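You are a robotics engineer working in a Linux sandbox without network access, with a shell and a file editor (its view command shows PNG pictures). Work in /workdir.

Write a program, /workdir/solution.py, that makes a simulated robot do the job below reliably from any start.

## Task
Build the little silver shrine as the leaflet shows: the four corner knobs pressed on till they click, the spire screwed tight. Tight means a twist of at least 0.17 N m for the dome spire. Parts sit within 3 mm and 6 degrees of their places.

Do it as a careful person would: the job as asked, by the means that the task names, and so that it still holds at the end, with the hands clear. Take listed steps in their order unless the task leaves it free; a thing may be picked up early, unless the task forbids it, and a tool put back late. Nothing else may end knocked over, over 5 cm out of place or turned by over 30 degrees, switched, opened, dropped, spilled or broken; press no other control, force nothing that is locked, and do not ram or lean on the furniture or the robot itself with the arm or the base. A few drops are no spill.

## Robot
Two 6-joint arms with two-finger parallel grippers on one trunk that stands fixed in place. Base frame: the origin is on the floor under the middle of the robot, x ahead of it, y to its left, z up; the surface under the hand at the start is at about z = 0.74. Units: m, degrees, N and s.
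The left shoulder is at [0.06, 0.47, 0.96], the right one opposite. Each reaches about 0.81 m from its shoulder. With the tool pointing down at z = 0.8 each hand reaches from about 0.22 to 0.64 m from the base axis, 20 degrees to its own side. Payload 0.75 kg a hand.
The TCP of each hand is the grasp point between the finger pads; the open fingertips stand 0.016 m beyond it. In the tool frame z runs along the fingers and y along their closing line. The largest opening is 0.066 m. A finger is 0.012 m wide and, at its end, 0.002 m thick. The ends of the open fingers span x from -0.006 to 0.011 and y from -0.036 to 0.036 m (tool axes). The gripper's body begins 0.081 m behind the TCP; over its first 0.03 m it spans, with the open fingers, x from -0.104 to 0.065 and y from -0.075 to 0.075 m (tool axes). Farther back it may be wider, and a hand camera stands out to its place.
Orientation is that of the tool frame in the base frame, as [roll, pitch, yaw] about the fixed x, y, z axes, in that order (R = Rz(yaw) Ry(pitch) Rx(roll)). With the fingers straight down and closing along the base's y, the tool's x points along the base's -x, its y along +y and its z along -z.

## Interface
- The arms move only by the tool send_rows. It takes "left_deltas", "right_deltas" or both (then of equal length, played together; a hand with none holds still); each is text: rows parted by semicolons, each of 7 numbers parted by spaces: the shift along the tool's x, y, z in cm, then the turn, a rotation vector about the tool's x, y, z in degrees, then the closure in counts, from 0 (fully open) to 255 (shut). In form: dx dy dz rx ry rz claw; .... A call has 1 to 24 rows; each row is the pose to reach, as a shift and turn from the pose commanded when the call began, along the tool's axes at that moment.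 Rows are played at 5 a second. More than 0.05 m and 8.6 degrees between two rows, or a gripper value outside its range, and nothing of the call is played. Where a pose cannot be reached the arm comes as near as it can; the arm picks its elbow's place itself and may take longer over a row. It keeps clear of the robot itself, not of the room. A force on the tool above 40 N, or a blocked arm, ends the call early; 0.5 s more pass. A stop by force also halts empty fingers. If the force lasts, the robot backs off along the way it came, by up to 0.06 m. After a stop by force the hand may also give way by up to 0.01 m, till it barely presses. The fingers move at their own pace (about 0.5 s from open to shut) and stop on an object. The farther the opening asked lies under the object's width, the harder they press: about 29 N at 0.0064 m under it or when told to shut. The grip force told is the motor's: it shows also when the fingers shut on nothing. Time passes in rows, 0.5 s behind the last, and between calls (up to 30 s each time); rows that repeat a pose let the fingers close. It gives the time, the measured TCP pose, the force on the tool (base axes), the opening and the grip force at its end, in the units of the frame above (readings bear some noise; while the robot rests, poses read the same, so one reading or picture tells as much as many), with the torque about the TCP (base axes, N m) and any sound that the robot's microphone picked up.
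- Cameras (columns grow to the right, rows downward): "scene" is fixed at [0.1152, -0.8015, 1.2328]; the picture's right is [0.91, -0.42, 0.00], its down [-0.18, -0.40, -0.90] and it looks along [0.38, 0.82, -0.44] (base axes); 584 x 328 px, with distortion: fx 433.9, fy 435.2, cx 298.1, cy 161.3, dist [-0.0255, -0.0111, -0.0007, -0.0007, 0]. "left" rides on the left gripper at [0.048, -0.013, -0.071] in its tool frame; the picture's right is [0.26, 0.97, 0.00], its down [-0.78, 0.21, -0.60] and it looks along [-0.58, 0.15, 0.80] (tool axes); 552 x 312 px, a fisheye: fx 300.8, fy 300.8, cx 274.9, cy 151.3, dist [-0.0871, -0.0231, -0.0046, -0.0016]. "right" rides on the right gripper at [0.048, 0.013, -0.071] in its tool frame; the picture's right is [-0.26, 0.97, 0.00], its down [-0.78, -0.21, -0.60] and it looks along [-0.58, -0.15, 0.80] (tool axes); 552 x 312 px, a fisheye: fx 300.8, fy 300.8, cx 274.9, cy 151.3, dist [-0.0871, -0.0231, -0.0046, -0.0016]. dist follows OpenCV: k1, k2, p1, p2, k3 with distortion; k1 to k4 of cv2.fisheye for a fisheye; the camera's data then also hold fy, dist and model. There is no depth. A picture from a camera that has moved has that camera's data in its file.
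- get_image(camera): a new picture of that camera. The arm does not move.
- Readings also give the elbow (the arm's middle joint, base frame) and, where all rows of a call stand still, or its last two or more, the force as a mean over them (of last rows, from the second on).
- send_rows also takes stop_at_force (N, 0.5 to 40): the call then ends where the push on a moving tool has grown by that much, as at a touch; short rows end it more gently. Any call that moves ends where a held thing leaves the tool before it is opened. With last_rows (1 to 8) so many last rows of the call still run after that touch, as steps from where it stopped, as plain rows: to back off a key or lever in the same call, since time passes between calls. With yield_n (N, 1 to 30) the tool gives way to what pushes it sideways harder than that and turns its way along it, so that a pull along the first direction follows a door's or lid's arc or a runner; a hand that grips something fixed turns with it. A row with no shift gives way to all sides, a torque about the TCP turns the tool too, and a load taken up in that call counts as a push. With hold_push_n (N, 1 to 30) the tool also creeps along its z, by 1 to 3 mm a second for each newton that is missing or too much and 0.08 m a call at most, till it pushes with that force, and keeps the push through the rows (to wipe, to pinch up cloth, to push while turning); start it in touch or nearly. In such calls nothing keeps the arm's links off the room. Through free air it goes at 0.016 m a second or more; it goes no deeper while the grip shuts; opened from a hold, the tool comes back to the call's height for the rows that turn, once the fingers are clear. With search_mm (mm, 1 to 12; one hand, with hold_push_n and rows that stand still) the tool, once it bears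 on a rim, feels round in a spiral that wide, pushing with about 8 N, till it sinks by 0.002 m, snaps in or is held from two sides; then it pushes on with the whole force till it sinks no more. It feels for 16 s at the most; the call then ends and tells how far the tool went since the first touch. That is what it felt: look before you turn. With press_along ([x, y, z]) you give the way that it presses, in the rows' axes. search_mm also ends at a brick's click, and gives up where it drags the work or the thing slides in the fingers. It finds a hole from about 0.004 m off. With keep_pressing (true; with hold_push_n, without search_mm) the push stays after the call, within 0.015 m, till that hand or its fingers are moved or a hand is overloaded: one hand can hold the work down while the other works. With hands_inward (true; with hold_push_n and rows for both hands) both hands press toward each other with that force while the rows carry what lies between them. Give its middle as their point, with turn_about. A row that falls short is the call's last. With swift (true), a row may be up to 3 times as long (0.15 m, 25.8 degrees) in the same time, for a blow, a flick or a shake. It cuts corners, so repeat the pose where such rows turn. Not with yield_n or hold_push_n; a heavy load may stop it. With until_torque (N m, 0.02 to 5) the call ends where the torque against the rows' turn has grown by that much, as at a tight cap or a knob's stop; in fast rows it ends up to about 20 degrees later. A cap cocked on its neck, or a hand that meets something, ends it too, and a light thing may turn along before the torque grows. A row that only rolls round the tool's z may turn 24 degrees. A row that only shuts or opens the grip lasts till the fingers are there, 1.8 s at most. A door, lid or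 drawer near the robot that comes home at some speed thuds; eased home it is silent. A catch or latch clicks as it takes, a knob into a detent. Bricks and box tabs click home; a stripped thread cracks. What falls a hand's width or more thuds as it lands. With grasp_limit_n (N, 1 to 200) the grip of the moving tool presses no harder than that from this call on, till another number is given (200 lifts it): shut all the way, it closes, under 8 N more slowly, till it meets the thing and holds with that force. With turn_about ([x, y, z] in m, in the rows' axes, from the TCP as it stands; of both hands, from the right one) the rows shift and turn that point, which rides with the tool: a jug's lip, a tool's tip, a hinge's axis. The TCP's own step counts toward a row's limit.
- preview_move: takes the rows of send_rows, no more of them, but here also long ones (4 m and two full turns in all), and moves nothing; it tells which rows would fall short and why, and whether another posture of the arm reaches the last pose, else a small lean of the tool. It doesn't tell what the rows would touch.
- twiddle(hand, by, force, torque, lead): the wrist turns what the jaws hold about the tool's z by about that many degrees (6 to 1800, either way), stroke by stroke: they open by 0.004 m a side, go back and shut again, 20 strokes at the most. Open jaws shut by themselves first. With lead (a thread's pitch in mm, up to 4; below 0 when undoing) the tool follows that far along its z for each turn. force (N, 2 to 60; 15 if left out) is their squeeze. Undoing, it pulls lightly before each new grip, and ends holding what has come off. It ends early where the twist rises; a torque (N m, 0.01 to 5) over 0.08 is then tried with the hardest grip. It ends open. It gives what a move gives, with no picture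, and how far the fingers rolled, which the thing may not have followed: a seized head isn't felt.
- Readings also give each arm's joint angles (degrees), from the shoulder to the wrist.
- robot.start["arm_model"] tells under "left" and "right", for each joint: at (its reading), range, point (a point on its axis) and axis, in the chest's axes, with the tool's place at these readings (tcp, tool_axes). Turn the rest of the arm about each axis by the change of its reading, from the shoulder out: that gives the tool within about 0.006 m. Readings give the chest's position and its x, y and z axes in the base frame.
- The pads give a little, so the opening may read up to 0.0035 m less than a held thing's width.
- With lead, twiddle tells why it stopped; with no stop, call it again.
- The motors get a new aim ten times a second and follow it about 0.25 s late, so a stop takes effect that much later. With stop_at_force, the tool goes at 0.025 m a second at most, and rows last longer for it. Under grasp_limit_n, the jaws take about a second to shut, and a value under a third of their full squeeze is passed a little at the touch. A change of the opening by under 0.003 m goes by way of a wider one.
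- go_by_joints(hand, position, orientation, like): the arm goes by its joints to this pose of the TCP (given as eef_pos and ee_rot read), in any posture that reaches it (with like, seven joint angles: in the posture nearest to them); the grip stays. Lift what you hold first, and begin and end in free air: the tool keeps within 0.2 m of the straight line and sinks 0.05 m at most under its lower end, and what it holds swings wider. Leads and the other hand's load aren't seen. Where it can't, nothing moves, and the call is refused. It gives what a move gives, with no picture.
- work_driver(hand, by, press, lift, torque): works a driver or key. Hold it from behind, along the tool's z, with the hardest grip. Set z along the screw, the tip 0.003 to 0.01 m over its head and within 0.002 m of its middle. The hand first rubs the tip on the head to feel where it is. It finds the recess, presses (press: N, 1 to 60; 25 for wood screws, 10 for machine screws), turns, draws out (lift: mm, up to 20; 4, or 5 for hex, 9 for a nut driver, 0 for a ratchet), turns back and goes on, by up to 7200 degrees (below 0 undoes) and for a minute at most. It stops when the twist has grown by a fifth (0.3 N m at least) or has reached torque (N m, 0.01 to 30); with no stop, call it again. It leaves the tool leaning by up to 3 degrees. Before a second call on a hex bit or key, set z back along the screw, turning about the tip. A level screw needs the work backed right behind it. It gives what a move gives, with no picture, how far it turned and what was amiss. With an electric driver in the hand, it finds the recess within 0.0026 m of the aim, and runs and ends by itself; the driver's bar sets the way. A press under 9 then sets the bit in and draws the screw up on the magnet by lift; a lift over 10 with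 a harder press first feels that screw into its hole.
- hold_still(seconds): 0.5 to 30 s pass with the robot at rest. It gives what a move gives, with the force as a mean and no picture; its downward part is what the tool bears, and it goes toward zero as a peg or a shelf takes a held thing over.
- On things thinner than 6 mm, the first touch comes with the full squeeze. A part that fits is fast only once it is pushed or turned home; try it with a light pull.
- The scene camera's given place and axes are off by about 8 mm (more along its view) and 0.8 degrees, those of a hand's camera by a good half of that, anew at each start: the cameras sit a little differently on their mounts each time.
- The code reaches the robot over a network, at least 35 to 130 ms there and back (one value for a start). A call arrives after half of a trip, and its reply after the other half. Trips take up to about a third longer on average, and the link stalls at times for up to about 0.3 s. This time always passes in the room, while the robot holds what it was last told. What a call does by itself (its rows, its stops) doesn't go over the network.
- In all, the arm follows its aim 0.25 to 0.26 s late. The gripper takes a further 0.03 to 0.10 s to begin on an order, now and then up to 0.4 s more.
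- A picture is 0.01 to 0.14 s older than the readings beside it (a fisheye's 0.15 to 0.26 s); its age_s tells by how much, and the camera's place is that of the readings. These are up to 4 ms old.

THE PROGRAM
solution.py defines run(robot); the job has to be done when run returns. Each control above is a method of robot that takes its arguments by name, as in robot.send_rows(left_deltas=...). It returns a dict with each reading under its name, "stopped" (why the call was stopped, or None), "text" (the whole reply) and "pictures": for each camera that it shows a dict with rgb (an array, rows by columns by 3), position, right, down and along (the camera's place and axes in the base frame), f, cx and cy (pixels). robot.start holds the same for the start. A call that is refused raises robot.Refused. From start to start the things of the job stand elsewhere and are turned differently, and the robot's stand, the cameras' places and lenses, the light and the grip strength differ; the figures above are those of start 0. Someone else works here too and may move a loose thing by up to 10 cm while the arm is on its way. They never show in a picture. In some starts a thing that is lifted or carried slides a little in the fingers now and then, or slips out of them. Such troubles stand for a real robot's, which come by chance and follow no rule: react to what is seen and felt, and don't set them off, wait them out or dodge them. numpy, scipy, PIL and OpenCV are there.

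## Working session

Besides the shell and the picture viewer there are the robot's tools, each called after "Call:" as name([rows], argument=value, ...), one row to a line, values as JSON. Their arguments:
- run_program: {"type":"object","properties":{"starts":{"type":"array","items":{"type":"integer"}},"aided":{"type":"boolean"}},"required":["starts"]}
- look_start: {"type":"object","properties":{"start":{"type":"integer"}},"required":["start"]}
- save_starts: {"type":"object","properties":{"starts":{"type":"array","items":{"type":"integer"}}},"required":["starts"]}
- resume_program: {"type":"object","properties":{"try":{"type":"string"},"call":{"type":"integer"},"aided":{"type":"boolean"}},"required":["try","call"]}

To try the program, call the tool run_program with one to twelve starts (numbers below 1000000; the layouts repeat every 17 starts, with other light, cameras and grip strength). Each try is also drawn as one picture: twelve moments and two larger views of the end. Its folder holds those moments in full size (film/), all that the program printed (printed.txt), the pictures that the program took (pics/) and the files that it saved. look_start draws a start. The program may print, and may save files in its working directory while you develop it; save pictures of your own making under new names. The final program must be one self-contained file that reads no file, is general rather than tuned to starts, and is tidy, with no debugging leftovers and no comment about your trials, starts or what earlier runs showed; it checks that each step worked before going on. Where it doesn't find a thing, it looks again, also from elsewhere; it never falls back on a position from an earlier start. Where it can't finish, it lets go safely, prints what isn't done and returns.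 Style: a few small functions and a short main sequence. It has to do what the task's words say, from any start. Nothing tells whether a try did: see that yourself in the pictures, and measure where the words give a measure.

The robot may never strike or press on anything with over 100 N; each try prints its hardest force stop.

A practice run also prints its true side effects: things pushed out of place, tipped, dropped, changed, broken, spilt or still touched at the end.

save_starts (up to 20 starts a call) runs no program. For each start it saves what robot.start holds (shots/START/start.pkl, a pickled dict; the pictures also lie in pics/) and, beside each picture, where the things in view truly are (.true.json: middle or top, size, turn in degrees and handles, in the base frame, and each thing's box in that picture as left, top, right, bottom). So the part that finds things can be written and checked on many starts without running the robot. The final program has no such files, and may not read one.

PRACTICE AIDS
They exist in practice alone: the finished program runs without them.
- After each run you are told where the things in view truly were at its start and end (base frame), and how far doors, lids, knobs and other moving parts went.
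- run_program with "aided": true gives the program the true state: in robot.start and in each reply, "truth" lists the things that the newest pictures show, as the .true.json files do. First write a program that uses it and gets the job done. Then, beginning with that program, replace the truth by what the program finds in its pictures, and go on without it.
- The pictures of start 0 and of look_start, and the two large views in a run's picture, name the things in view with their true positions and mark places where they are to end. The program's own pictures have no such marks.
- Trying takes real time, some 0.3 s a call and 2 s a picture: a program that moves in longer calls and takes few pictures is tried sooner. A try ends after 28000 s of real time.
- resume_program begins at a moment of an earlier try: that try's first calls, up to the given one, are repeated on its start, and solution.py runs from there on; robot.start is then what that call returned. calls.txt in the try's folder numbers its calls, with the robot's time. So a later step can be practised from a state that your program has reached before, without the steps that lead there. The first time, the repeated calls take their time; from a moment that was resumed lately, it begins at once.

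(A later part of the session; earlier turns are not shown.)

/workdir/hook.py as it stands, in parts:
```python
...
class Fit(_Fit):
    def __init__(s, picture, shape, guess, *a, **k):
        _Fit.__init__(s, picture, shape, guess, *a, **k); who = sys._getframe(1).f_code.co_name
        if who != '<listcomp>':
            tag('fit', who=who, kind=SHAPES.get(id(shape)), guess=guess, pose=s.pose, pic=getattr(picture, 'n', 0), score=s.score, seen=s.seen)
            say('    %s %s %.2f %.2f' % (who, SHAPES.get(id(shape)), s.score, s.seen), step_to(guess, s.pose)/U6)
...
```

```bash
cd /workdir; sed -n 1,140p runs/011_start10/dev.txt | cut -c1-190
```

```text
[27]     find_mount None 1.00 1.00 [-5.08 -1.86 14.45 -0.19 -0.19 -0.05]
[27]     find_mount None 1.00 1.00 [-1.63 -0.94  9.64 -0.19 -0.19 -0.05]
[27]     find_mount None 1.00 1.00 [ 1.83 -0.02  4.83 -0.19 -0.19 -0.05]
[27]     sight_plinth plinth 0.00 0.00 [0. 0. 0. 0. 0. 0.]
[27]     sight_plinth plinth 0.89 0.16 [-1.79  8.97 -3.42  3.49 -0.8  -0.27]
[27]     sight_plinth plinth 0.63 0.38 [-3.34  8.78 -0.09  2.34  0.2  -1.45]
[27]     sight_plinth plinth 0.68 0.84 [-4.35  7.78  2.01  2.78 -0.52 -1.16]
[27]     sight_plinth plinth 0.66 1.00 [-3.56 -1.23 -0.15  2.54  0.17 -1.14]
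[27]     sight_plinth plinth 0.69 0.85 [-4.5   0.64 -1.5   2.87  0.73 -0.57]
[27]     sight_plinth plinth 0.00 0.00 [0. 0. 0. 0. 0. 0.]
[27]     sight_plinth plinth 0.00 0.00 [0. 0. 0. 0. 0. 0.]
[27]     sight_plinth plinth 0.86 0.54 [-2.14 -0.86 -9.36  2.37 -0.27 -0.19]
[27]     sight_plinth plinth 0.97 0.05 [ -1.72  -0.98 -10.58   0.77  -0.68  -0.38]
[27]     sight_plinth plinth 0.86 0.20 [ -2.39  -0.52 -11.68   2.15  -0.23  -1.17]
[27]     sight_plinth plinth 0.75 0.67 [-2.8  -0.71 -9.81  1.95  1.27 -0.62]
[27]     sight_plinth plinth 0.00 0.00 [0. 0. 0. 0. 0. 0.]
[27]     sight_plinth plinth 0.87 0.12 [-2.48  8.21 -2.07  3.53 -0.72 -0.12]
[27]     sight_plinth plinth 0.47 0.42 [-5.09  7.18  6.58  4.61  1.4  -1.73]
[27]     sight_plinth plinth 0.53 0.87 [-4.2   7.14  2.54  2.5  -0.35 -1.08]
[27]     sight_plinth plinth 0.55 1.00 [-3.92 -0.25 -1.04  2.78  0.29 -1.08]
[27]     sight_plinth plinth 0.59 0.87 [-4.8   0.97 -1.93  2.82  1.35 -0.31]
[27]     sight_plinth plinth 0.00 0.00 [0. 0. 0. 0. 0. 0.]
[27]     sight_plinth plinth 0.00 0.00 [0. 0. 0. 0. 0. 0.]
[27]     sight_plinth plinth 0.67 0.54 [ -2.59  -1.47 -10.63   2.27  -0.06   0.04]
[27]     sight_plinth plinth 1.00 0.03 [-2.81  2.14  0.16  0.76 -0.79 -0.64]
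[27]     sight_plinth plinth 0.83 0.18 [ -2.47  -0.57 -11.52   2.06  -0.06  -1.17]
[27]     sight_plinth plinth 0.54 0.71 [-2.52 -0.77 -9.71  1.33  1.84 -0.23]
[27]     sight_plinth plinth 0.00 0.00 [ 0.  0.  0.  0.  0. -0.]
[27]     sight_plinth plinth 0.00 0.00 [ 0.  0.  0.  0.  0. -0.]
[27]     sight_plinth plinth 0.00 0.00 [ 0.  0.  0.  0.  0. -0.]
[27]     sight_plinth plinth 0.36 1.00 [ 3.97 21.14 -3.02 -3.26  1.6   1.37]
[27]     sight_plinth plinth 0.37 1.00 [-10.93  -2.22   3.35  -5.91   1.95   1.1 ]
[27]     sight_plinth plinth 0.24 0.33 [-47.61 -36.91 -24.69   1.67  -0.26  -1.05]
[27]     sight_plinth plinth 0.00 0.00 [ 0.  0.  0.  0.  0. -0.]
[27]     sight_plinth plinth 0.00 0.00 [ 0.  0.  0.  0.  0. -0.]
[27]     sight_plinth plinth 0.00 0.00 [ 0.  0.  0.  0.  0. -0.]
[27]     sight_plinth plinth 0.67 0.08 [-5.87 -9.47 -8.52  0.98  1.29  0.86]
[27]     sight_plinth plinth 0.38 0.40 [-4.3   4.79 -7.13  0.54  5.31  1.81]
[27]     sight_plinth plinth 0.32 0.77 [  3.97   0.96 -12.8   -4.5    2.99   1.21]
[27]     sight_plinth plinth 0.00 0.00 [0. 0. 0. 0. 0. 0.]
[27]     sight_plinth plinth 0.00 0.00 [0. 0. 0. 0. 0. 0.]
[27]     sight_plinth plinth 0.00 0.00 [0. 0. 0. 0. 0. 0.]
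[27]     sight_plinth plinth 0.35 1.00 [-0.64  0.2  -0.92  0.33 -0.17  0.78]
[27]     sight_plinth plinth 0.37 1.00 [ -2.48   7.46 -11.9    1.68   0.24   1.81]
[27]     sight_plinth plinth 0.26 0.21 [-51.16 -23.94 -10.79   0.48  -1.16  -0.91]
[27]     sight_plinth plinth 0.00 0.00 [0. 0. 0. 0. 0. 0.]
[27]     sight_plinth plinth 0.00 0.00 [0. 0. 0. 0. 0. 0.]
[27]     sight_plinth plinth 0.00 0.00 [0. 0. 0. 0. 0. 0.]
[27]     sight_plinth plinth 0.67 0.08 [-5.87 -9.47 -8.52  0.98  1.28  0.86]
[27]     sight_plinth plinth 0.36 0.42 [-3.74  3.2  -0.56  2.79  5.89  1.45]
[27]     sight_plinth plinth 0.31 0.76 [ 6.9  -0.97 -7.61 -2.38  0.54 -0.03]
[27]   plinth [ 333.05 -172.53  752.      0.      0.    104.12] [0.68 0.66 0.69 0.75]
[47]     find_mount None 0.75 1.00 [-2.34  1.2   5.24 -0.16  0.36 -0.77]
[47]     find_mount None 1.00 1.00 [-1.02  3.37  7.24 -0.43  0.16  0.07]
[47]     find_mount None 1.00 1.00 [ 2.44  2.46  2.44 -0.43  0.16  0.07]
[52]     sight_plinth plinth 0.00 0.00 [0. 0. 0. 0. 0. 0.]
[52]     sight_plinth plinth 0.89 0.16 [ 1.94  8.75 -2.9   3.43 -0.78  0.56]
[52]     sight_plinth plinth 0.63 0.38 [ 0.6   8.78 -0.06  2.32  0.17 -0.6 ]
[52]     sight_plinth plinth 0.68 0.84 [-0.41  7.98  1.83  2.81 -0.54 -0.29]
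[52]     sight_plinth plinth 0.66 1.00 [ 0.36 -1.13 -0.22  2.56  0.16 -0.29]
[52]     sight_plinth plinth 0.69 0.85 [-0.56  0.7  -1.51  2.88  0.72  0.31]
[52]     sight_plinth plinth 0.00 0.00 [0. 0. 0. 0. 0. 0.]
[52]     sight_plinth plinth 0.00 0.00 [0. 0. 0. 0. 0. 0.]
[52]     sight_plinth plinth 0.86 0.54 [ 1.81 -0.8  -9.32  2.42 -0.28  0.69]
[52]     sight_plinth plinth 1.00 0.05 [  2.26  -0.92 -10.66   0.72  -0.65   0.45]
[52]     sight_plinth plinth 0.86 0.20 [  1.58  -0.45 -11.74   2.18  -0.32  -0.32]
[52]     sight_plinth plinth 0.76 0.67 [ 1.14 -0.67 -9.84  2.02  1.21  0.23]
[52]     sight_plinth plinth 0.84 0.93 [-5.71 -9.07 -8.87 -0.31  0.99 -0.53]
[52]     sight_plinth plinth 0.73 0.83 [ 19.83  -3.19 -30.19   2.12  -0.42  -0.42]
[52]     sight_plinth plinth 0.58 0.25 [ 19.61   1.82 -28.86   1.86   0.89  -0.74]
[52]     sight_plinth plinth 0.00 0.00 [0. 0. 0. 0. 0. 0.]
[52]     sight_plinth plinth 0.00 0.00 [0. 0. 0. 0. 0. 0.]
[52]     sight_plinth plinth 0.00 0.00 [0. 0. 0. 0. 0. 0.]
[52]     sight_plinth plinth 0.70 0.75 [ 22.27  -0.18 -20.1    0.55  -1.57  -0.45]
[52]     sight_plinth plinth 0.74 0.99 [ 23.38   1.53 -20.13   2.51  -1.62  -0.29]
[52]     sight_plinth plinth 0.80 0.95 [ 23.12  -0.56 -18.37   1.84  -1.52  -0.18]
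[52]     sight_plinth plinth 0.45 0.94 [13.18 -1.1  -7.34 -4.77 -1.33 -1.75]
[52]     sight_plinth plinth 0.70 1.00 [ -9.76  -5.41 -24.69   1.77   2.47  -2.45]
[52]     sight_plinth plinth 0.00 0.00 [ 0.  0.  0.  0.  0. -0.]
[52]     sight_plinth plinth 0.87 0.12 [ 1.47  8.24 -1.88  3.49 -0.77  0.6 ]
[52]     sight_plinth plinth 0.47 0.42 [-1.42  7.01  7.31  4.87  1.51 -0.84]
[52]     sight_plinth plinth 0.53 0.87 [-0.24  7.42  2.34  2.65 -0.44 -0.22]
[52]     sight_plinth plinth 0.55 1.00 [ 0.06 -0.22 -1.02  2.81  0.22 -0.23]
[52]     sight_plinth plinth 0.59 0.87 [-0.85  1.06 -1.95  2.87  1.33  0.54]
[52]     sight_plinth plinth 0.00 0.00 [ 0.  0.  0.  0.  0. -0.]
[52]     sight_plinth plinth 0.00 0.00 [ 0.  0.  0.  0.  0. -0.]
[52]     sight_plinth plinth 0.67 0.54 [  1.36  -1.44 -10.63   2.26  -0.06   0.9 ]
[52]     sight_plinth plinth 1.00 0.03 [ 1.3   2.55  0.54  0.74 -0.76 -0.06]
[52]     sight_plinth plinth 0.83 0.18 [  1.45  -0.56 -11.4    2.01  -0.06  -0.34]
[52]     sight_plinth plinth 0.54 0.71 [ 1.43 -0.72 -9.72  1.37  1.82  0.62]
[52]     sight_plinth plinth 0.64 0.93 [-5.71 -9.21 -8.4  -0.4   0.79 -0.56]
[52]     sight_plinth plinth 0.62 0.87 [ 19.55  -4.29 -31.44   2.14  -0.62  -0.32]
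[52]     sight_plinth plinth 0.40 0.29 [ 23.86  14.72 -22.52  -0.91   2.2   -5.24]
[52]     sight_plinth plinth 0.00 0.00 [ 0.  0.  0.  0.  0. -0.]
[52]     sight_plinth plinth 0.00 0.00 [ 0.  0.  0.  0.  0. -0.]
[52]     sight_plinth plinth 0.00 0.00 [ 0.  0.  0.  0.  0. -0.]
[52]     sight_plinth plinth 0.59 0.66 [ 23.02  -2.71 -14.41  -4.52  -2.84  -0.37]
[52]     sight_plinth plinth 0.61 1.00 [ 23.48   0.96 -20.88   2.31  -1.39  -0.32]
[52]     sight_plinth plinth 0.66 0.96 [ 23.19  -1.39 -19.45   1.49  -1.32  -0.2 ]
[52]     sight_plinth plinth 0.44 0.92 [11.52  9.07  3.7   1.06 -2.12 -0.9 ]
[52]     sight_plinth plinth 0.62 1.00 [-10.8   -6.8  -25.21   1.45   2.32  -2.28]
[52]   plinth [ 334.18 -173.2   752.      0.      0.    103.83] [0.68 0.66 0.69 0.76 0.84 0.73 0.7  0.74 0.8  0.45 0.7 ]
[52] STOCK t=104 cpu 63 16 board [ 254.5 -471.   572.5  165. ] easel [ -0.02 654.7 ]
[52]    right [ 0.06  0.48 -0.29 -2.07  1.46  2.59] [-0.16  0.09  2.56] [ 1.34  1.26 -9.76  0.19  0.19  0.05]
[52]    left [ 0.29  0.48 -0.37 -2.14 -0.17  2.44] [ 0.16 -0.07  5.68] [ 1.22 -2.84 -7.24  0.43 -0.16 -0.07]
[52]    plinth [0.347, -0.184, 0.771] tilt 0 yaw 102 built
[52]    roof [0.357, 0.093, 0.786] tilt 0 yaw 165 
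[52]    pillar [0.322, -0.353, 0.809] tilt 0 yaw 0 
[52]    pillar [0.392, -0.353, 0.809] tilt 0 yaw 0 
[52]    pillar [0.392, -0.293, 0.809] tilt 0 yaw 0 
[52]    pillar [0.324, -0.292, 0.809] tilt 0 yaw 0 
[52]    dome [0.39, -0.029, 0.771] tilt 0 yaw 0 
[52]    arched panel [0.514, -0.294, 0.796] tilt 0 yaw 90 
[52]    lotus seat [0.57, -0.207, 0.762] tilt 0 yaw 0 
[52]    side railing [0.529, -0.39, 0.775] tilt 0 yaw 90 
[52]    side railing [0.541, -0.039, 0.775] tilt 0 yaw 90 
[52]    spire [0.298, -0.066, 0.777] tilt 0 yaw 0 
[52]    corner knob [0.421, -0.513, 0.754] tilt 0 yaw 0 
[52]    corner knob [0.439, -0.441, 0.766] tilt 0 yaw 0 
[52]    corner knob [0.396, -0.41, 0.766] tilt 0 yaw 0 
[52]    corner knob [0.463, -0.144, 0.766] tilt 0 yaw 0 
[52] == lotus seat right onto plinth from [ 570. -207.  752.] to [ 342. -185.  776.] cost 0.4 skew 0 lean 0/0 t=104 cpu 1
[56]     fit_from lotus seat 0.83 1.00 [-0.66 -1.37 -0.85  0.05  0.02 -0.7 ]
[56]     fit_from lotus seat 0.83 1.00 [-0.66 -1.37 -0.85  0.05  0.02 -0.7 ]
[56]     fit_from lotus seat 0.85 1.00 [  1.81  -1.33  -1.02   0.18 -14.64  -0.55]
[56]     fit_from lotus seat 0.60 1.00 [  2.41  -0.7   -3.38   0.79 -15.8   -0.75]
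[56]     fit_from lotus seat 0.40 1.00 [  1.6   -1.26  -2.43  -1.39 -11.17   0.46]
[56]   loose [0.569, -0.208, 0.761] TRUE [0.57, -0.203, 0.762] y-160.0 t0
[63]   shut 40.8 [ 0.21  1.45 -0.37  0.48  0.04  0.06] [-3.  -2.4  5.3]
[65]     see_held lotus seat 0.83 0.78 [-0.38 -0.27 -0.65 -0.21 -0.53 -0.  ]
[65]     see_held lotus seat 0.83 0.78 [-0.41 -0.21 -0.65 -0.45 -0.64  0.04]
[65]   held at [ 3.76 -0.32  9.33] open 40.8
[67]     see_held lotus seat 0.74 0.78 [ 0.45  0.01 -0.42  0.05  0.71 -0.03]
[67]     see_held lotus seat 0.74 0.78 [ 0.5  -0.01 -0.46  0.12  0.8  -0.12]
[67]   held at [ 4.06 -0.3   8.91] open 40.8
[67]     see_base plinth 0.67 0.36 [ 0.81 -0.73  0.21 -0.23  0.13 -0.27]
[69]     see_held lotus seat 0.70 0.78 [ 0.13  0.06 -0.08 -0.07  0.28 -0.08]
[69]     see_held lotus seat 0.71 0.78 [ 0.09  0.09 -0.05 -0.18  0.2  -0.37]
[69]   held at [ 4.14 -0.26  8.83] open 40.8
[69]     see_base plinth 0.65 0.41 [ 0.08 -0.08  0.   -0.04  0.08  0.1 ]
```

```bash
cd /workdir && sed -i "s/if who != '<listcomp>':/if who not in ('<listcomp>', 'sight_plinth'):/" hook.py && cat > lg.sh <<'EOF'
# lg.sh run from to  : dev log lines between call numbers, without survey noise
awk -v a=$2 -v b=$3 '{n=substr($1,2)+0; if(n>=a&&n<=b)print}' runs/$1/dev.txt | grep -vE "sight_plinth plinth|find_mount" | sed 's/  */ /g; s/\[ /[/g; s/(the readings are from.*//' | cut -c1-${4:-170}
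EOF
grep -nE "==|!!|STOCK|heard" runs/011_start10/dev.txt | cut -d: -f2- | cut -c1-150
```

```text
[52] STOCK t=104 cpu 63 16 board [ 254.5 -471.   572.5  165. ] easel [ -0.02 654.7 ]
[52] == lotus seat right onto plinth from [ 570. -207.  752.] to [ 342. -185.  776.] cost 0.4 skew 0 lean 0/0 t=104 cpu 1
[79] == arched panel right onto plinth from [ 514. -294.  752.] to [ 299. -195.  777.] cost 1.6 skew 0 lean 0/0 t=177 cpu 0
[106] == side railing right onto plinth from [541. -39. 752.] to [ 348. -235.  777.] cost 11.7 skew 0 lean 24/24 t=214 cpu 1
[133] == side railing right onto plinth from [ 529. -390.  752.] to [ 328. -138.  776.] cost 4.3 skew 0 lean 0/0 t=257 cpu 0
[163] == pillar right onto plinth from [ 324. -292.  752.] to [ 365. -133.  776.] cost 0.8 skew 0 lean 0/0 t=300 cpu 5
[189] == pillar right onto plinth from [ 392. -352.  752.] to [ 384. -226.  776.] cost 0.3 skew 0 lean 0/0 t=342 cpu 1
[216] == pillar right onto plinth from [ 322. -352.  752.] to [ 292. -147.  776.] cost 0.4 skew 0 lean 0/0 t=382 cpu 1
[246] == pillar right onto plinth from [ 392. -293.  752.] to [ 312. -240.  776.] cost 0.1 skew 0 lean 0/0 t=425 cpu 0
[268] == roof right onto plinth from [357.  93. 752.] to [ 337. -186.  876.] cost 2.4 skew 0 lean 16/16 t=457 cpu 4
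[296] == corner knob right onto roof from [ 439. -441.  752.] to [ 364. -133.  883.] cost 6.0 skew 0 lean 0/0 t=501 cpu 7
[315]       # send_rows None ['heard: snap']
[319] == corner knob right onto roof from [ 421. -513.  740.] to [ 385. -225.  881.] cost 5.6 skew 0 lean 0/0 t=543 cpu 6
[347]       # send_rows None ['heard: snap']
[351] == corner knob right onto roof from [ 396. -410.  752.] to [ 292. -148.  883.] cost 5.5 skew 0 lean 0/0 t=593 cpu 4
[374]       # send_rows None ['heard: snap']
[378] == corner knob right onto roof from [ 463. -144.  752.] to [ 312. -239.  882.] cost 5.8 skew 0 lean 8/8 t=636 cpu 3
[403]       # send_rows None ['heard: snap']
[407] == dome right onto roof from [390. -29. 752.] to [ 340. -185.  895.] cost 4.2 skew 0 lean 0/0 t=678 cpu 2
[434] == spire right onto roof from [298. -66. 752.] to [ 339. -186.  940.] cost 4.0 skew 0 lean 8/8 t=717 cpu 2
[442] !! in pick Trouble('the spire slipped out')
[486] STOCK t=811 cpu 9 16 board [ 256.  -469.5  572.5  166.5] easel [ -0.03 653.39]
[486] == spire right onto roof from [298. -66. 752.] to [ 339. -186.  940.] cost 4.0 skew 0 lean 8/8 t=811 cpu 2
[516] == screw t=862
[595]       # send_rows None ['heard: pop']
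[602]       # send_rows stopped in row 6 (right hand): the torque grew by the amount asked; the commanded pose is now the measured one ['heard: pop']
[607] == regrip corner knob
[620] == regrip corner knob
[635] == regrip corner knob
[643]       # send_rows None ['heard: pop, pop']
[643] !! in take_hold Trouble('the fingers missed the corner knob')
[686] STOCK t=1178 cpu 8 16 board [ 257.5 -471.   571.   166.5] easel [ -0.02 656.62]
[686] == regrip corner knob
[695]       # send_rows None ['heard: snap']
[701] == regrip corner knob
[710]       # send_rows None ['heard: snap']
[715]       # send_rows None ['heard: pop']
[716] == regrip corner knob
[725]       # send_rows None ['heard: snap']
[728] == regrip corner knob
[736]       # send_rows None ['heard: pop']
[737]       # send_rows None ['heard: snap']
[740] !! in click_knobs Trouble('a knob would not click')
[784] STOCK t=1359 cpu 7 16 board [ 256.  -469.5  572.5  168. ] easel [ -0.03 652.28]
[784] == regrip corner knob
[794]       # send_rows None ['heard: snap']
[800] == regrip corner knob
[809]       # send_rows None ['heard: snap']
```

```bash
cd /workdir && bash lg.sh 011_start10 70 135 | grep -v "see_held\|fit_from"
```

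```text
[72] line_up [3.06 2.87 19.12] [0.75 -0.69 0. ] [0.3 -1. -2.8]
[73] dip [-0.25 -0.7 7.36] [-0.46 0.56 -0.31] [-1. -2.5 5.4]
[74] stir [-0.52 -0.54 3.17] [-0.57 0.65 -0.2 ] [-1.1 -1.3 1.8]
[75] lean [-0.46 -0.88 1.29] [-0.69 0.73 -0.2 ] [1. 0.2 5.2]
[75] sink True
[79] see_base plinth 0.74 0.45 [-0.66 -0.93 -0.17 -0.39 0.27 -0.07]
[79] check_seated lotus seat 0.88 0.80 [0.22 -0.5 -0.38 0.34 0.41 0.16]
[79] seated [0.342, -0.186, 0.786] TRUE [0.343, -0.183, 0.786] y151.0 t0 TRUE [0.349, -0.182, 0.771] y102.0 t0
[79] == arched panel right onto plinth from [514. -294. 752.] to [299. -195. 777.] cost 1.6 skew 0 lean 0/0 t=177 cpu 0
[81] loose [0.513, -0.294, 0.795] TRUE [0.515, -0.29, 0.796] y-90.0 t0
[88] shut 3.0 [-0.09 -0.44 0.07 -0.09 0.47 -0.21] [1.9 1.2 8.2]
[90] held at [2.4 -0.04 11.09] open 3.0
[92] held at [2.27 -0.01 11.11] open 3.0
[92] see_base plinth 0.86 0.37 [0.46 1.8 -0.02 0.08 -0.33 -0.02]
[94] held at [2.19 0. 11.11] open 3.0
[94] see_base plinth 0.87 0.35 [0.31 -0.48 0.24 -0.06 0.02 -0. ]
[94] start [1.02 1.04 22.68] [0.27 -0.15 -0.22] [-1.8 -2.4 -1.7]
[99] line_up [2.81 2.95 22.64] [0.6 -0.68 -0.02] [-0.1 -0.5 -0.6]
[100] dip [0.04 -0.43 9.29] [-0.72 0.26 0.13] [-2. -1.1 3. ]
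[101] slide [0.32 0.6 -0.73] [-0.82 0.36 0.17] [0.3 0.2 11.4]
[102] lean [0.42 0.6 -0.83] [-0.82 0.36 0.17] [-0.6 -1.3 11.5]
[102] sink True
[106] see_base plinth 0.86 0.38 [-0.27 0.46 -0.27 0.08 -0.45 -0.17]
[106] check_seated arched panel 0.63 0.62 [-0.15 0.36 -0.15 -0.42 0.79 0.15]
[106] seated [0.299, -0.193, 0.82] TRUE [0.301, -0.192, 0.82] y-78.0 t0 TRUE [0.349, -0.182, 0.771] y102.0 t0
[106] == side railing right onto plinth from [541. -39. 752.] to [348. -235. 777.] cost 11.7 skew 0 lean 24/24 t=214 cpu 1
[109] loose [0.539, -0.041, 0.775] TRUE [0.54, -0.035, 0.775] y-90.0 t0
[115] shut 2.5 [0.53 1.91 -1.03 0.22 -0.36 -0.31] [0.8 -0.2 6.8]
[117] held at [1.5 0.12 11.19] open 2.5
[119] held at [1.07 0.14 11.18] open 2.5
[119] see_base plinth 0.73 0.43 [0.01 -0.86 0.08 0.19 -0.3 0.2 ]
[121] held at [1.05 -0.01 11.04] open 2.5
[121] see_base plinth 0.68 0.39 [-0.03 -0.1 -0.11 0.16 0.06 0.07]
[121] start [0.29 0.89 22.71] [0.08 -0.3 0.16] [2.5 1.5 -1.2]
[125] line_up [2.92 2.32 21.82] [0.52 -0.91 -0.04] [3. 2.5 0. ]
[126] dip [-0.13 -0.64 11.52] [-0.45 0.4 0.04] [-3.5 -2.7 6.7]
[127] stir [0.25 -0.15 7.21] [-0.59 0.26 0.14] [-2.8 -1.9 1. ]
[128] slide [0.42 -0.43 0.92] [-0.75 0.22 0.05] [2.7 0.5 12.2]
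[129] lean [0.42 -0.43 0.92] [-0.75 0.22 0.05] [-1.5 -1.3 13.1]
[129] sink True
[133] see_base plinth 0.67 0.42 [-0.27 -0.04 -0.4 0.01 0.04 -0.22]
[133] check_seated side railing 0.54 0.74 [0.35 -0.71 0.25 0.17 0.15 -0.21]
[133] seated [0.348, -0.236, 0.799] TRUE [0.35, -0.233, 0.799] y12.0 t0 TRUE [0.348, -0.182, 0.771] y102.0 t0
[133] == side railing right onto plinth from [529. -390. 752.] to [328. -138. 776.] cost 4.3 skew 0 lean 0/0 t=257 cpu 0
[135] loose [0.528, -0.39, 0.774] TRUE [0.53, -0.385, 0.775] y-90.0 t0
```

```bash
cd /workdir; ls; wc -l src/*.py
```

```text
body.pkl
build.py
bundle.py
cam0.py
d1.py
d2.py
d3.py
d4.py
d5.py
d6.py
d7.py
d8.py
dev.py
dev.txt
dry.py
dry_all.sh
e1.py
e2.py
e3.py
e4.py
e5.py
e6.py
e7.py
ed.py
f1.py
finger.pkl
fit0.py
hook.py
k1.py
k10.py
k11.py
k2.py
k3.py
k4.py
k5.py
k6.py
k7.py
k8.py
k9.py
kin19.pkl
kin3.pkl
kin38.pkl
kin57.pkl
kin76.pkl
kin95.pkl
lg.sh
lib.py
lib0.py
lib1.py
m_all.py
m_finger.py
m_holder.py
m_knob.py
m_pl2.py
m_plinth.py
mont.py
p1.py
p2.py
p3.py
p4.py
p5.py
pics
runs
s1.py
sh.py
shots
show.py
solution.py
src
src_ctx4
start0
t1.py
t10.py
t11.py
t12.py
t2.py
t3.py
t4.py
t5.py
t6.py
t7.py
t8.py
t9.py
tab.py
v
x_body.py
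x_data.py
x_exp1.py
x_truth.py
   87 src/a_geometry.py
   81 src/b_shapes.py
  191 src/c_vision.py
  213 src/d_arm.py
   95 src/e_parts.py
   35 src/f_calibration.py
  101 src/g_bench.py
  240 src/h_planning.py
  137 src/i_recognition.py
  108 src/j_survey.py
  282 src/k_handling.py
   55 src/l_main.py
 1625 total
```

```bash
cd /workdir; cat src/k_handling.py src/l_main.py
```

```text
# ---------------------------------------------------------------- handling

def see_loose(bench, part, picture):
    """Puts a loose part's pose right by a close picture, trying the like ways in which it may rest."""
    def fit_from(guess):
        upright, lying = guess[2, 2] > 0.998, guess[2, 2] < 0.5
        turns = (1, 1, 3) if upright else (3, 3, 12) if lying else (8, 8, 3)
        fit = Fit(picture, kind.shape, guess, slack(6, 6, 2, *turns), 20, screens=bench.screens(part))
        return (fit.score + 0.05 * upright) * min(1, fit.seen / 0.4), fit.pose

    kind = part.kind
    others = [pose for pose in rests(bench, kind, apply(part.pose, kind.waist * Z)) if not kind.holder
              and pose[:3, 2] @ part.pose[:3, 2] > 0.7 and (kind.round or abs(pose[:3, 0] @ part.pose[:3, 0]) > 0.995)]
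    score, pose = max(map(fit_from, [part.pose] + others), key=lambda entry: entry[0])
    if score < 0.4:
        raise Trouble(f"the {kind.name} is not where it was")
    part.pose = pose


def see_base(bench, base, picture, again=False):
    """Puts the pose of the shrine or of a holder right by a picture, if it is in view."""
    guess, spreads, reach = ((base.pose, slack(1, 1, 1, 0.4, 0.4, 0.6), 0) if again else
                             (righted(base.pose), slack(4, 4, 2, 0.7, 0.7, 2), 12))
    fit = Fit(picture, base.kind.shape, guess, spreads, reach, screens=bench.screens(base))
    if fit.seen > 0.08 and fit.score > 0.3:
        bench.update(base, fit.pose)
    elif fit.seen > 0.2:
        raise Trouble(f"the {base.kind.name} is not where it was")


def see_held(arm, picture):
    """Finds how the part sits in the fingers, where it may have slid."""
    about = {"about": apply(arm.hold, arm.grasp.point), "pose": arm.hold}
    same = Fit(picture, arm.load.kind.shape, arm.hold, slack(1.5, 0.7, 1.5, 0.7, 2, 1, **about), camera=arm.mount)
    slid = Fit(picture, arm.load.kind.shape, arm.hold, slack(4, 1, 4, 1.5, 8, 2, **about), 20, camera=arm.mount,
               spreads=(8, 6, 4, 3, 2, 1.3, 1.1))
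    best = slid if slid.score > same.score + 0.1 else same
    if best.score > 0.3:
        arm.hold = best.pose
    arm.load.pose = arm.tool @ arm.hold


def take_hold(arm, part, grasp):
    """Brings the open fingers down on both sides of a part, and shuts them."""
    goal = part.pose @ grasp.entry
    arm.slide(backed(goal, 0.02))
    arm.line_up(backed(goal, 0.02), grasp.pads, 1.5 * MM)
    arm.slide(raised(goal, 0.006), pace=0.007)
    arm.line_up(goal, grasp.pads, 0.7 * MM)
    for height in (2.5 * MM, 0):
        arm.dip(apply(goal, grasp.pads)[2] + height, grasp.pads)
    miss = apply(inverse(arm.tool) @ part.pose, grasp.point) - grasp.pads
    arm.set_opening(0)
    if not grasp.fits(arm.opening):
        raise Trouble(f"the fingers missed the {part.kind.name}")
    arm.load, arm.grasp, arm.hold = part, grasp, shift(miss * [1, 0, 1]) @ inverse(grasp.tool)


def pick(bench, move):
    """Lifts a part, unless it turns out to lie otherwise than the move was planned for."""
    arm, part, believed = move.arm, move.part, move.part.pose
    arm.preset(move.grasp.wide)
    travel(bench, arm, backed(part.pose @ move.grasp.entry, HOVER))
    see_loose(bench, part, arm.look())
    change = step_to(believed, part.pose)
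    if length(change[:3]) > 8 * MM or length(change[3:]) > 8 * DEG:
        return False
    take_hold(arm, part, move.grasp)
    arm.slide(raised(arm.tool, 0.024), pace=0.008)
    if not move.grasp.fits(arm.opening):
        raise Trouble(f"the {part.kind.name} slipped out")
    see_held(arm, arm.look())
    return True


def best_spin(bench, arm, part, grasp, goal):
    """The part's handiest spin at the goal, as it sits in the fingers or else as it was meant to."""
    for tool in (inverse(arm.hold), grasp.tool) if arm.load else (grasp.tool,):
        costs = put_costs(bench, arm, Grasp(part.kind, tool, grasp.pads), goal, bench.others(part))
        costs = costs if part.kind.round else costs[::12]
        if costs.min() < np.inf:
            return SPINS[costs.argmin() * 24 // len(costs)]
    raise Trouble(f"there is no room to set the {part.kind.name} down")


def release(bench, arm):
    """Opens the fingers as far as there is room, and draws them back."""
    part, grasp = arm.load, arm.grasp
    arm.load = None
    arm.lean(1.5, grasp.pads)
    roomy = bench.gaps(arm.tool, grasp.wide, bench.others(part))[0].min() > 2 * MM
    arm.set_opening(grasp.wide if roomy else grasp.ajar)
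    arm.slide(backed(arm.tool, 0.025), arm.within_reach(backed(arm.tool, HOVER)), pace=0.008)


def put_down(bench, arm, pose):
    """Stands the held part on the board."""
    part = arm.load
    travel(bench, arm, raised(pose @ inverse(arm.hold), 0.03))
    see_held(arm, arm.look())
    goal = pose @ inverse(arm.hold)
    arm.slide(raised(goal, 0.005), pace=0.008)
    arm.dip(apply(goal, arm.grasp.pads)[2] - MM, arm.grasp.pads)
    arm.lean(3, arm.grasp.pads)
    pose = shift((part.at - pose[:3, 3]) * [1, 1, 0]) @ pose
    release(bench, arm)
    part.pose = pose


def sink(arm, seat):
    """Works the held part down to its seat, feeling round where it sticks; tells whether it got there."""
    def gap():
        return arm.load.at[2] - seat[2, 3]

    depth, foot, radii = arm.load.kind.depth, arm.hold[:3, 3], [7, 5.5, 4.5, 3.5]
    arm.line_up(raised(seat, depth) @ inverse(arm.hold), foot, 0.4 * MM)
    arm.dip(seat[2, 3] + depth - 5 * MM, foot)
    moving = gap() < depth - 2 * MM
    while gap() > min(depth / 2, 5 * MM):
        before = gap()
        if moving:
            arm.slide(raised(arm.tool, -min(before + 2 * MM, 10 * MM)), pace=0.004, steady=False)
        elif radii:
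            arm.stir(foot, radii.pop() * MM)
        else:
            return False
        moving = before - gap() > 2 * MM
    arm.lean(5, foot)
    return True


def set_in(bench, arm, base, place):
    """Fits the held part to its place on the shrine or on a holder."""
    def above(height):
        return raised(base.pose @ place, kind.depth + height) @ inverse(arm.hold)

    kind = arm.load.kind
    travel(bench, arm, above(0.025))
    for _ in range(3):
        for height in (0.009, None):
            picture = arm.look()
            see_held(arm, picture)
            see_base(bench, base, picture, again=not height)
            if height:
                arm.slide(above(height), pace=0.008)
        if sink(arm, base.pose @ place):
            return
        arm.slide(above(0.012), arm.within_reach(above(0.025)), pace=0.008)
    raise Trouble(f"the {kind.name} would not go in")


def click(bench, arm, clicked):
    """Presses the held knob, harder and harder, till more clicks than so many have been heard."""
    for force in (12, 16, 20):
        if bench.clicked() <= clicked:
            arm.lean(force, arm.hold[:3, 3], rows=5)


def check_seated(bench, part, picture):
    """Makes sure that a part stands in its place on the shrine."""
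    see_base(bench, bench.top, picture)
    fit = Fit(picture, part.kind.shape, part.pose, slack(2, 2, 3, 2, 2, 2), 10, screens=bench.screens(part))


def carry_out(bench, move):
    """Takes a part to its goal: a place on the shrine, a holder or a spot on the board."""
    arm, part, goal, clicked = move.arm, move.part, move.goal, bench.clicked()
    base = goal.base
    place = goal.pose if base is None else inverse(base.pose) @ goal.pose
    if part.kind is ROOF and base:
        spin = best_spin(bench, arm, part, move.grasp, goal)
        travel(bench, arm, raised(goal.pose @ spin @ move.grasp.tool, ROOF.depth + 0.01))
        see_base(bench, base, arm.look())
    if not pick(bench, move):
        return
    place = place @ best_spin(bench, arm, part, move.grasp, goal)
    if base is None:
        return put_down(bench, arm, place)
    set_in(bench, arm, base, place)
    if part.kind is KNOB:
        click(bench, arm, clicked)
    release(bench, arm)
    part.pose = base.pose @ place
    if base.place is not None:
        part.place = base.place @ place
        check_seated(bench, part, arm.look())


def draw_near(bench):
    """Drags the plinth by its centre pin to where the hand can reach the top of the shrine."""
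    plinth, place = bench.plinth, CENTRE_PIN.places[0]
    move = plan_drag(bench, Part(CENTRE_PIN, plinth.pose @ place))
    if move is not NO_MOVE:
        arm, grasp = move.arm, move.grasp
        arm.preset(grasp.wide)
        travel(bench, arm, backed(move.part.pose @ grasp.entry, HOVER))
        see_base(bench, plinth, arm.look())
        move.part.pose = plinth.pose @ place
        take_hold(arm, move.part, grasp)
        arm.slide(shift((move.goal.pose[:3, 3] - move.part.at) * [1, 1, 0]) @ arm.tool, pace=0.006)
        bench.update(plinth, shift((move.part.at - apply(plinth.pose, place[:3, 3])) * [1, 1, 0]) @ plinth.pose)
        release(bench, arm)
        plinth.pose = sight_plinth(circle(bench, arm, plinth.at + 0.02 * Z), [plinth.pose])[0]


def grip_in_place(bench, part):
    """Takes hold of a part that stands on the shrine."""
    move = plan_move(bench, bench.builder, part, [Goal(part.pose)], bench.others(part), part.kind.lean)
    if move is NO_MOVE:
        raise Trouble(f"the {part.kind.name} cannot be reached")
    move.arm.preset(move.grasp.wide)
    travel(bench, move.arm, backed(part.pose @ move.grasp.tool, 0.03))
    see_base(bench, bench.top, move.arm.look())
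    take_hold(move.arm, part, move.grasp)


def click_knobs(bench):
    """Presses the knobs once more, in turn, while any has not clicked or has popped off again."""
    knobs = bench.built(KNOB)
    for knob in knobs:
        if bench.clicked() < len(knobs):
            grip_in_place(bench, knob)
            click(bench, bench.builder, bench.clicked())
            release(bench, bench.builder)
            knob.pose = bench.plinth.pose @ knob.place
    if bench.clicked() < len(knobs):
        raise Trouble("a knob would not click")


def roll(arm, angle, pace, **options):
    """Turns the last joint alone to an angle, by pace a row; tells why it was stopped, if it was."""
    if arm.aim is None:
        arm.take_aim()
    turns = np.linspace(0, angle - arm.aim[5], int(abs(angle - arm.aim[5]) / pace) + 2)[1:]
    return arm.send([arm.aim + by * ROLL for by in turns], **options)


def centre_on_spire(bench, arm, spire):
    """A grasp whose turning axis is the spire's, found from two opposite views; the hand ends above it."""
    pads = 10 * MM * Z
    tool = shift(SPIRE.grip_height * Z) @ turn(np.pi * Y) @ shift(-pads)
    q = arm.joints_for(righted(spire.pose) @ tool)
    arm.preset(Grasp(SPIRE, tool, pads).wide)
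    travel(bench, arm, backed(arm.true_pose(q + (STROKE - q[5]) * ROLL), 0.02))
    places = []
    for angle in (STROKE, -STROKE):
        roll(arm, angle, 20 * DEG)
        arm.play([arm.aim])
        fit = Fit(arm.look(), SPIRE.shape, righted(spire.pose), slack(3, 3, 2, 0.5, 0.5, 1), 15)
        if fit.score < 0.4:
            raise Trouble("the spire is not on its stud")
        places.append(fit.pose[:3, 3])
    spire.pose = shift(np.mean(places, 0) - spire.at) @ righted(spire.pose)
    q = arm.joints_for(spire.pose @ tool)
    return Grasp(SPIRE, inverse(spire.pose) @ arm.true_pose(q + (-STROKE - q[5]) * ROLL), pads)


def screw_tight(bench):
    """Runs the spire down in strokes of the last joint till it stops, then tightens it slowly."""
    arm, spire = bench.builder, bench.built(SPIRE)[0]
    grasp = centre_on_spire(bench, arm, spire)
    take_hold(arm, spire, grasp)
    arm.load, seated = None, False
    for _ in range(20):
        arm.lean(3)
        if seated:
            bench.tight = bool(roll(arm, arm.q[5] + 40 * DEG, 2 * DEG, until_torque=0.2))
        else:
            seated = bool(roll(arm, STROKE, 8 * DEG, until_torque=0.08))
        arm.lean(0)
        arm.set_opening(grasp.wide)
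        if bench.tight:
            break
        roll(arm, -STROKE, 20 * DEG)
        arm.play([arm.aim])
        arm.set_opening(0)
    arm.set_opening(FULL_OPENING)
    arm.slide(backed(arm.tool, 0.02), arm.within_reach(backed(arm.tool, 0.06)))
    if not bench.tight:
        raise Trouble("the spire would not get tight")


# --------------------------------------------------------------------- job

def build(bench):
    """Goes through the leaflet's steps that are still open."""
    if not bench.built(SEAT) and bench.builder.distance(bench.plinth.at) > FARTHEST_PLINTH:
        draw_near(bench)
    for kind in LEAFLET:
        for _ in range(6 * len(kind.places)):
            if bench.open_places(kind):
                carry_out(bench, next_move(bench, kind))
        if bench.open_places(kind):
            raise Trouble(f"the {kind.name} was not fitted")
        click_knobs(bench)
    if not bench.tight:
        screw_tight(bench)
    click_knobs(bench)


def let_go(bench, arm):
    """Frees a hand after a trouble: what it still holds is set down, and it backs away."""
    part = arm.load
    if part and part.place is None and arm.grasp.fits(arm.opening):
        arm.slide(arm.within_reach(raised(arm.tool, 0.025)), pace=0.008)
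        for goal in resting_places(bench, part):
            with suppress(Trouble):
                spin = best_spin(bench, arm, part, arm.grasp, goal)
                if goal.base is None:
                    return put_down(bench, arm, goal.pose @ spin)
                set_in(bench, arm, goal.base, spin)
                return release(bench, arm)
    arm.load = None
    arm.set_opening(arm.opening + 0.012)
    arm.slide(arm.within_reach(backed(arm.tool, HOVER)), pace=0.008)


def run(robot):
    bench = Bench(robot)
    for _ in range(8):
        try:
            take_stock(bench)
            build(bench)
            break
        except (Trouble, robot.Refused) as trouble:
            print("Trouble:", trouble)
            for arm in list(bench.unparked):
                with suppress(Trouble, robot.Refused):
                    let_go(bench, arm)
    for arm in bench.arms:
        with suppress(Trouble, robot.Refused):
            park(bench, arm)
    missing = [kind.name for kind in LEAFLET if len(bench.built(kind)) < len(kind.places)]
    missing += ["clicking the knobs"] * (bench.clicked() < 4) + ["tightening the spire"] * (not bench.tight)
    print("Not done: " + ", ".join(missing) if missing else "The shrine is built.")
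```

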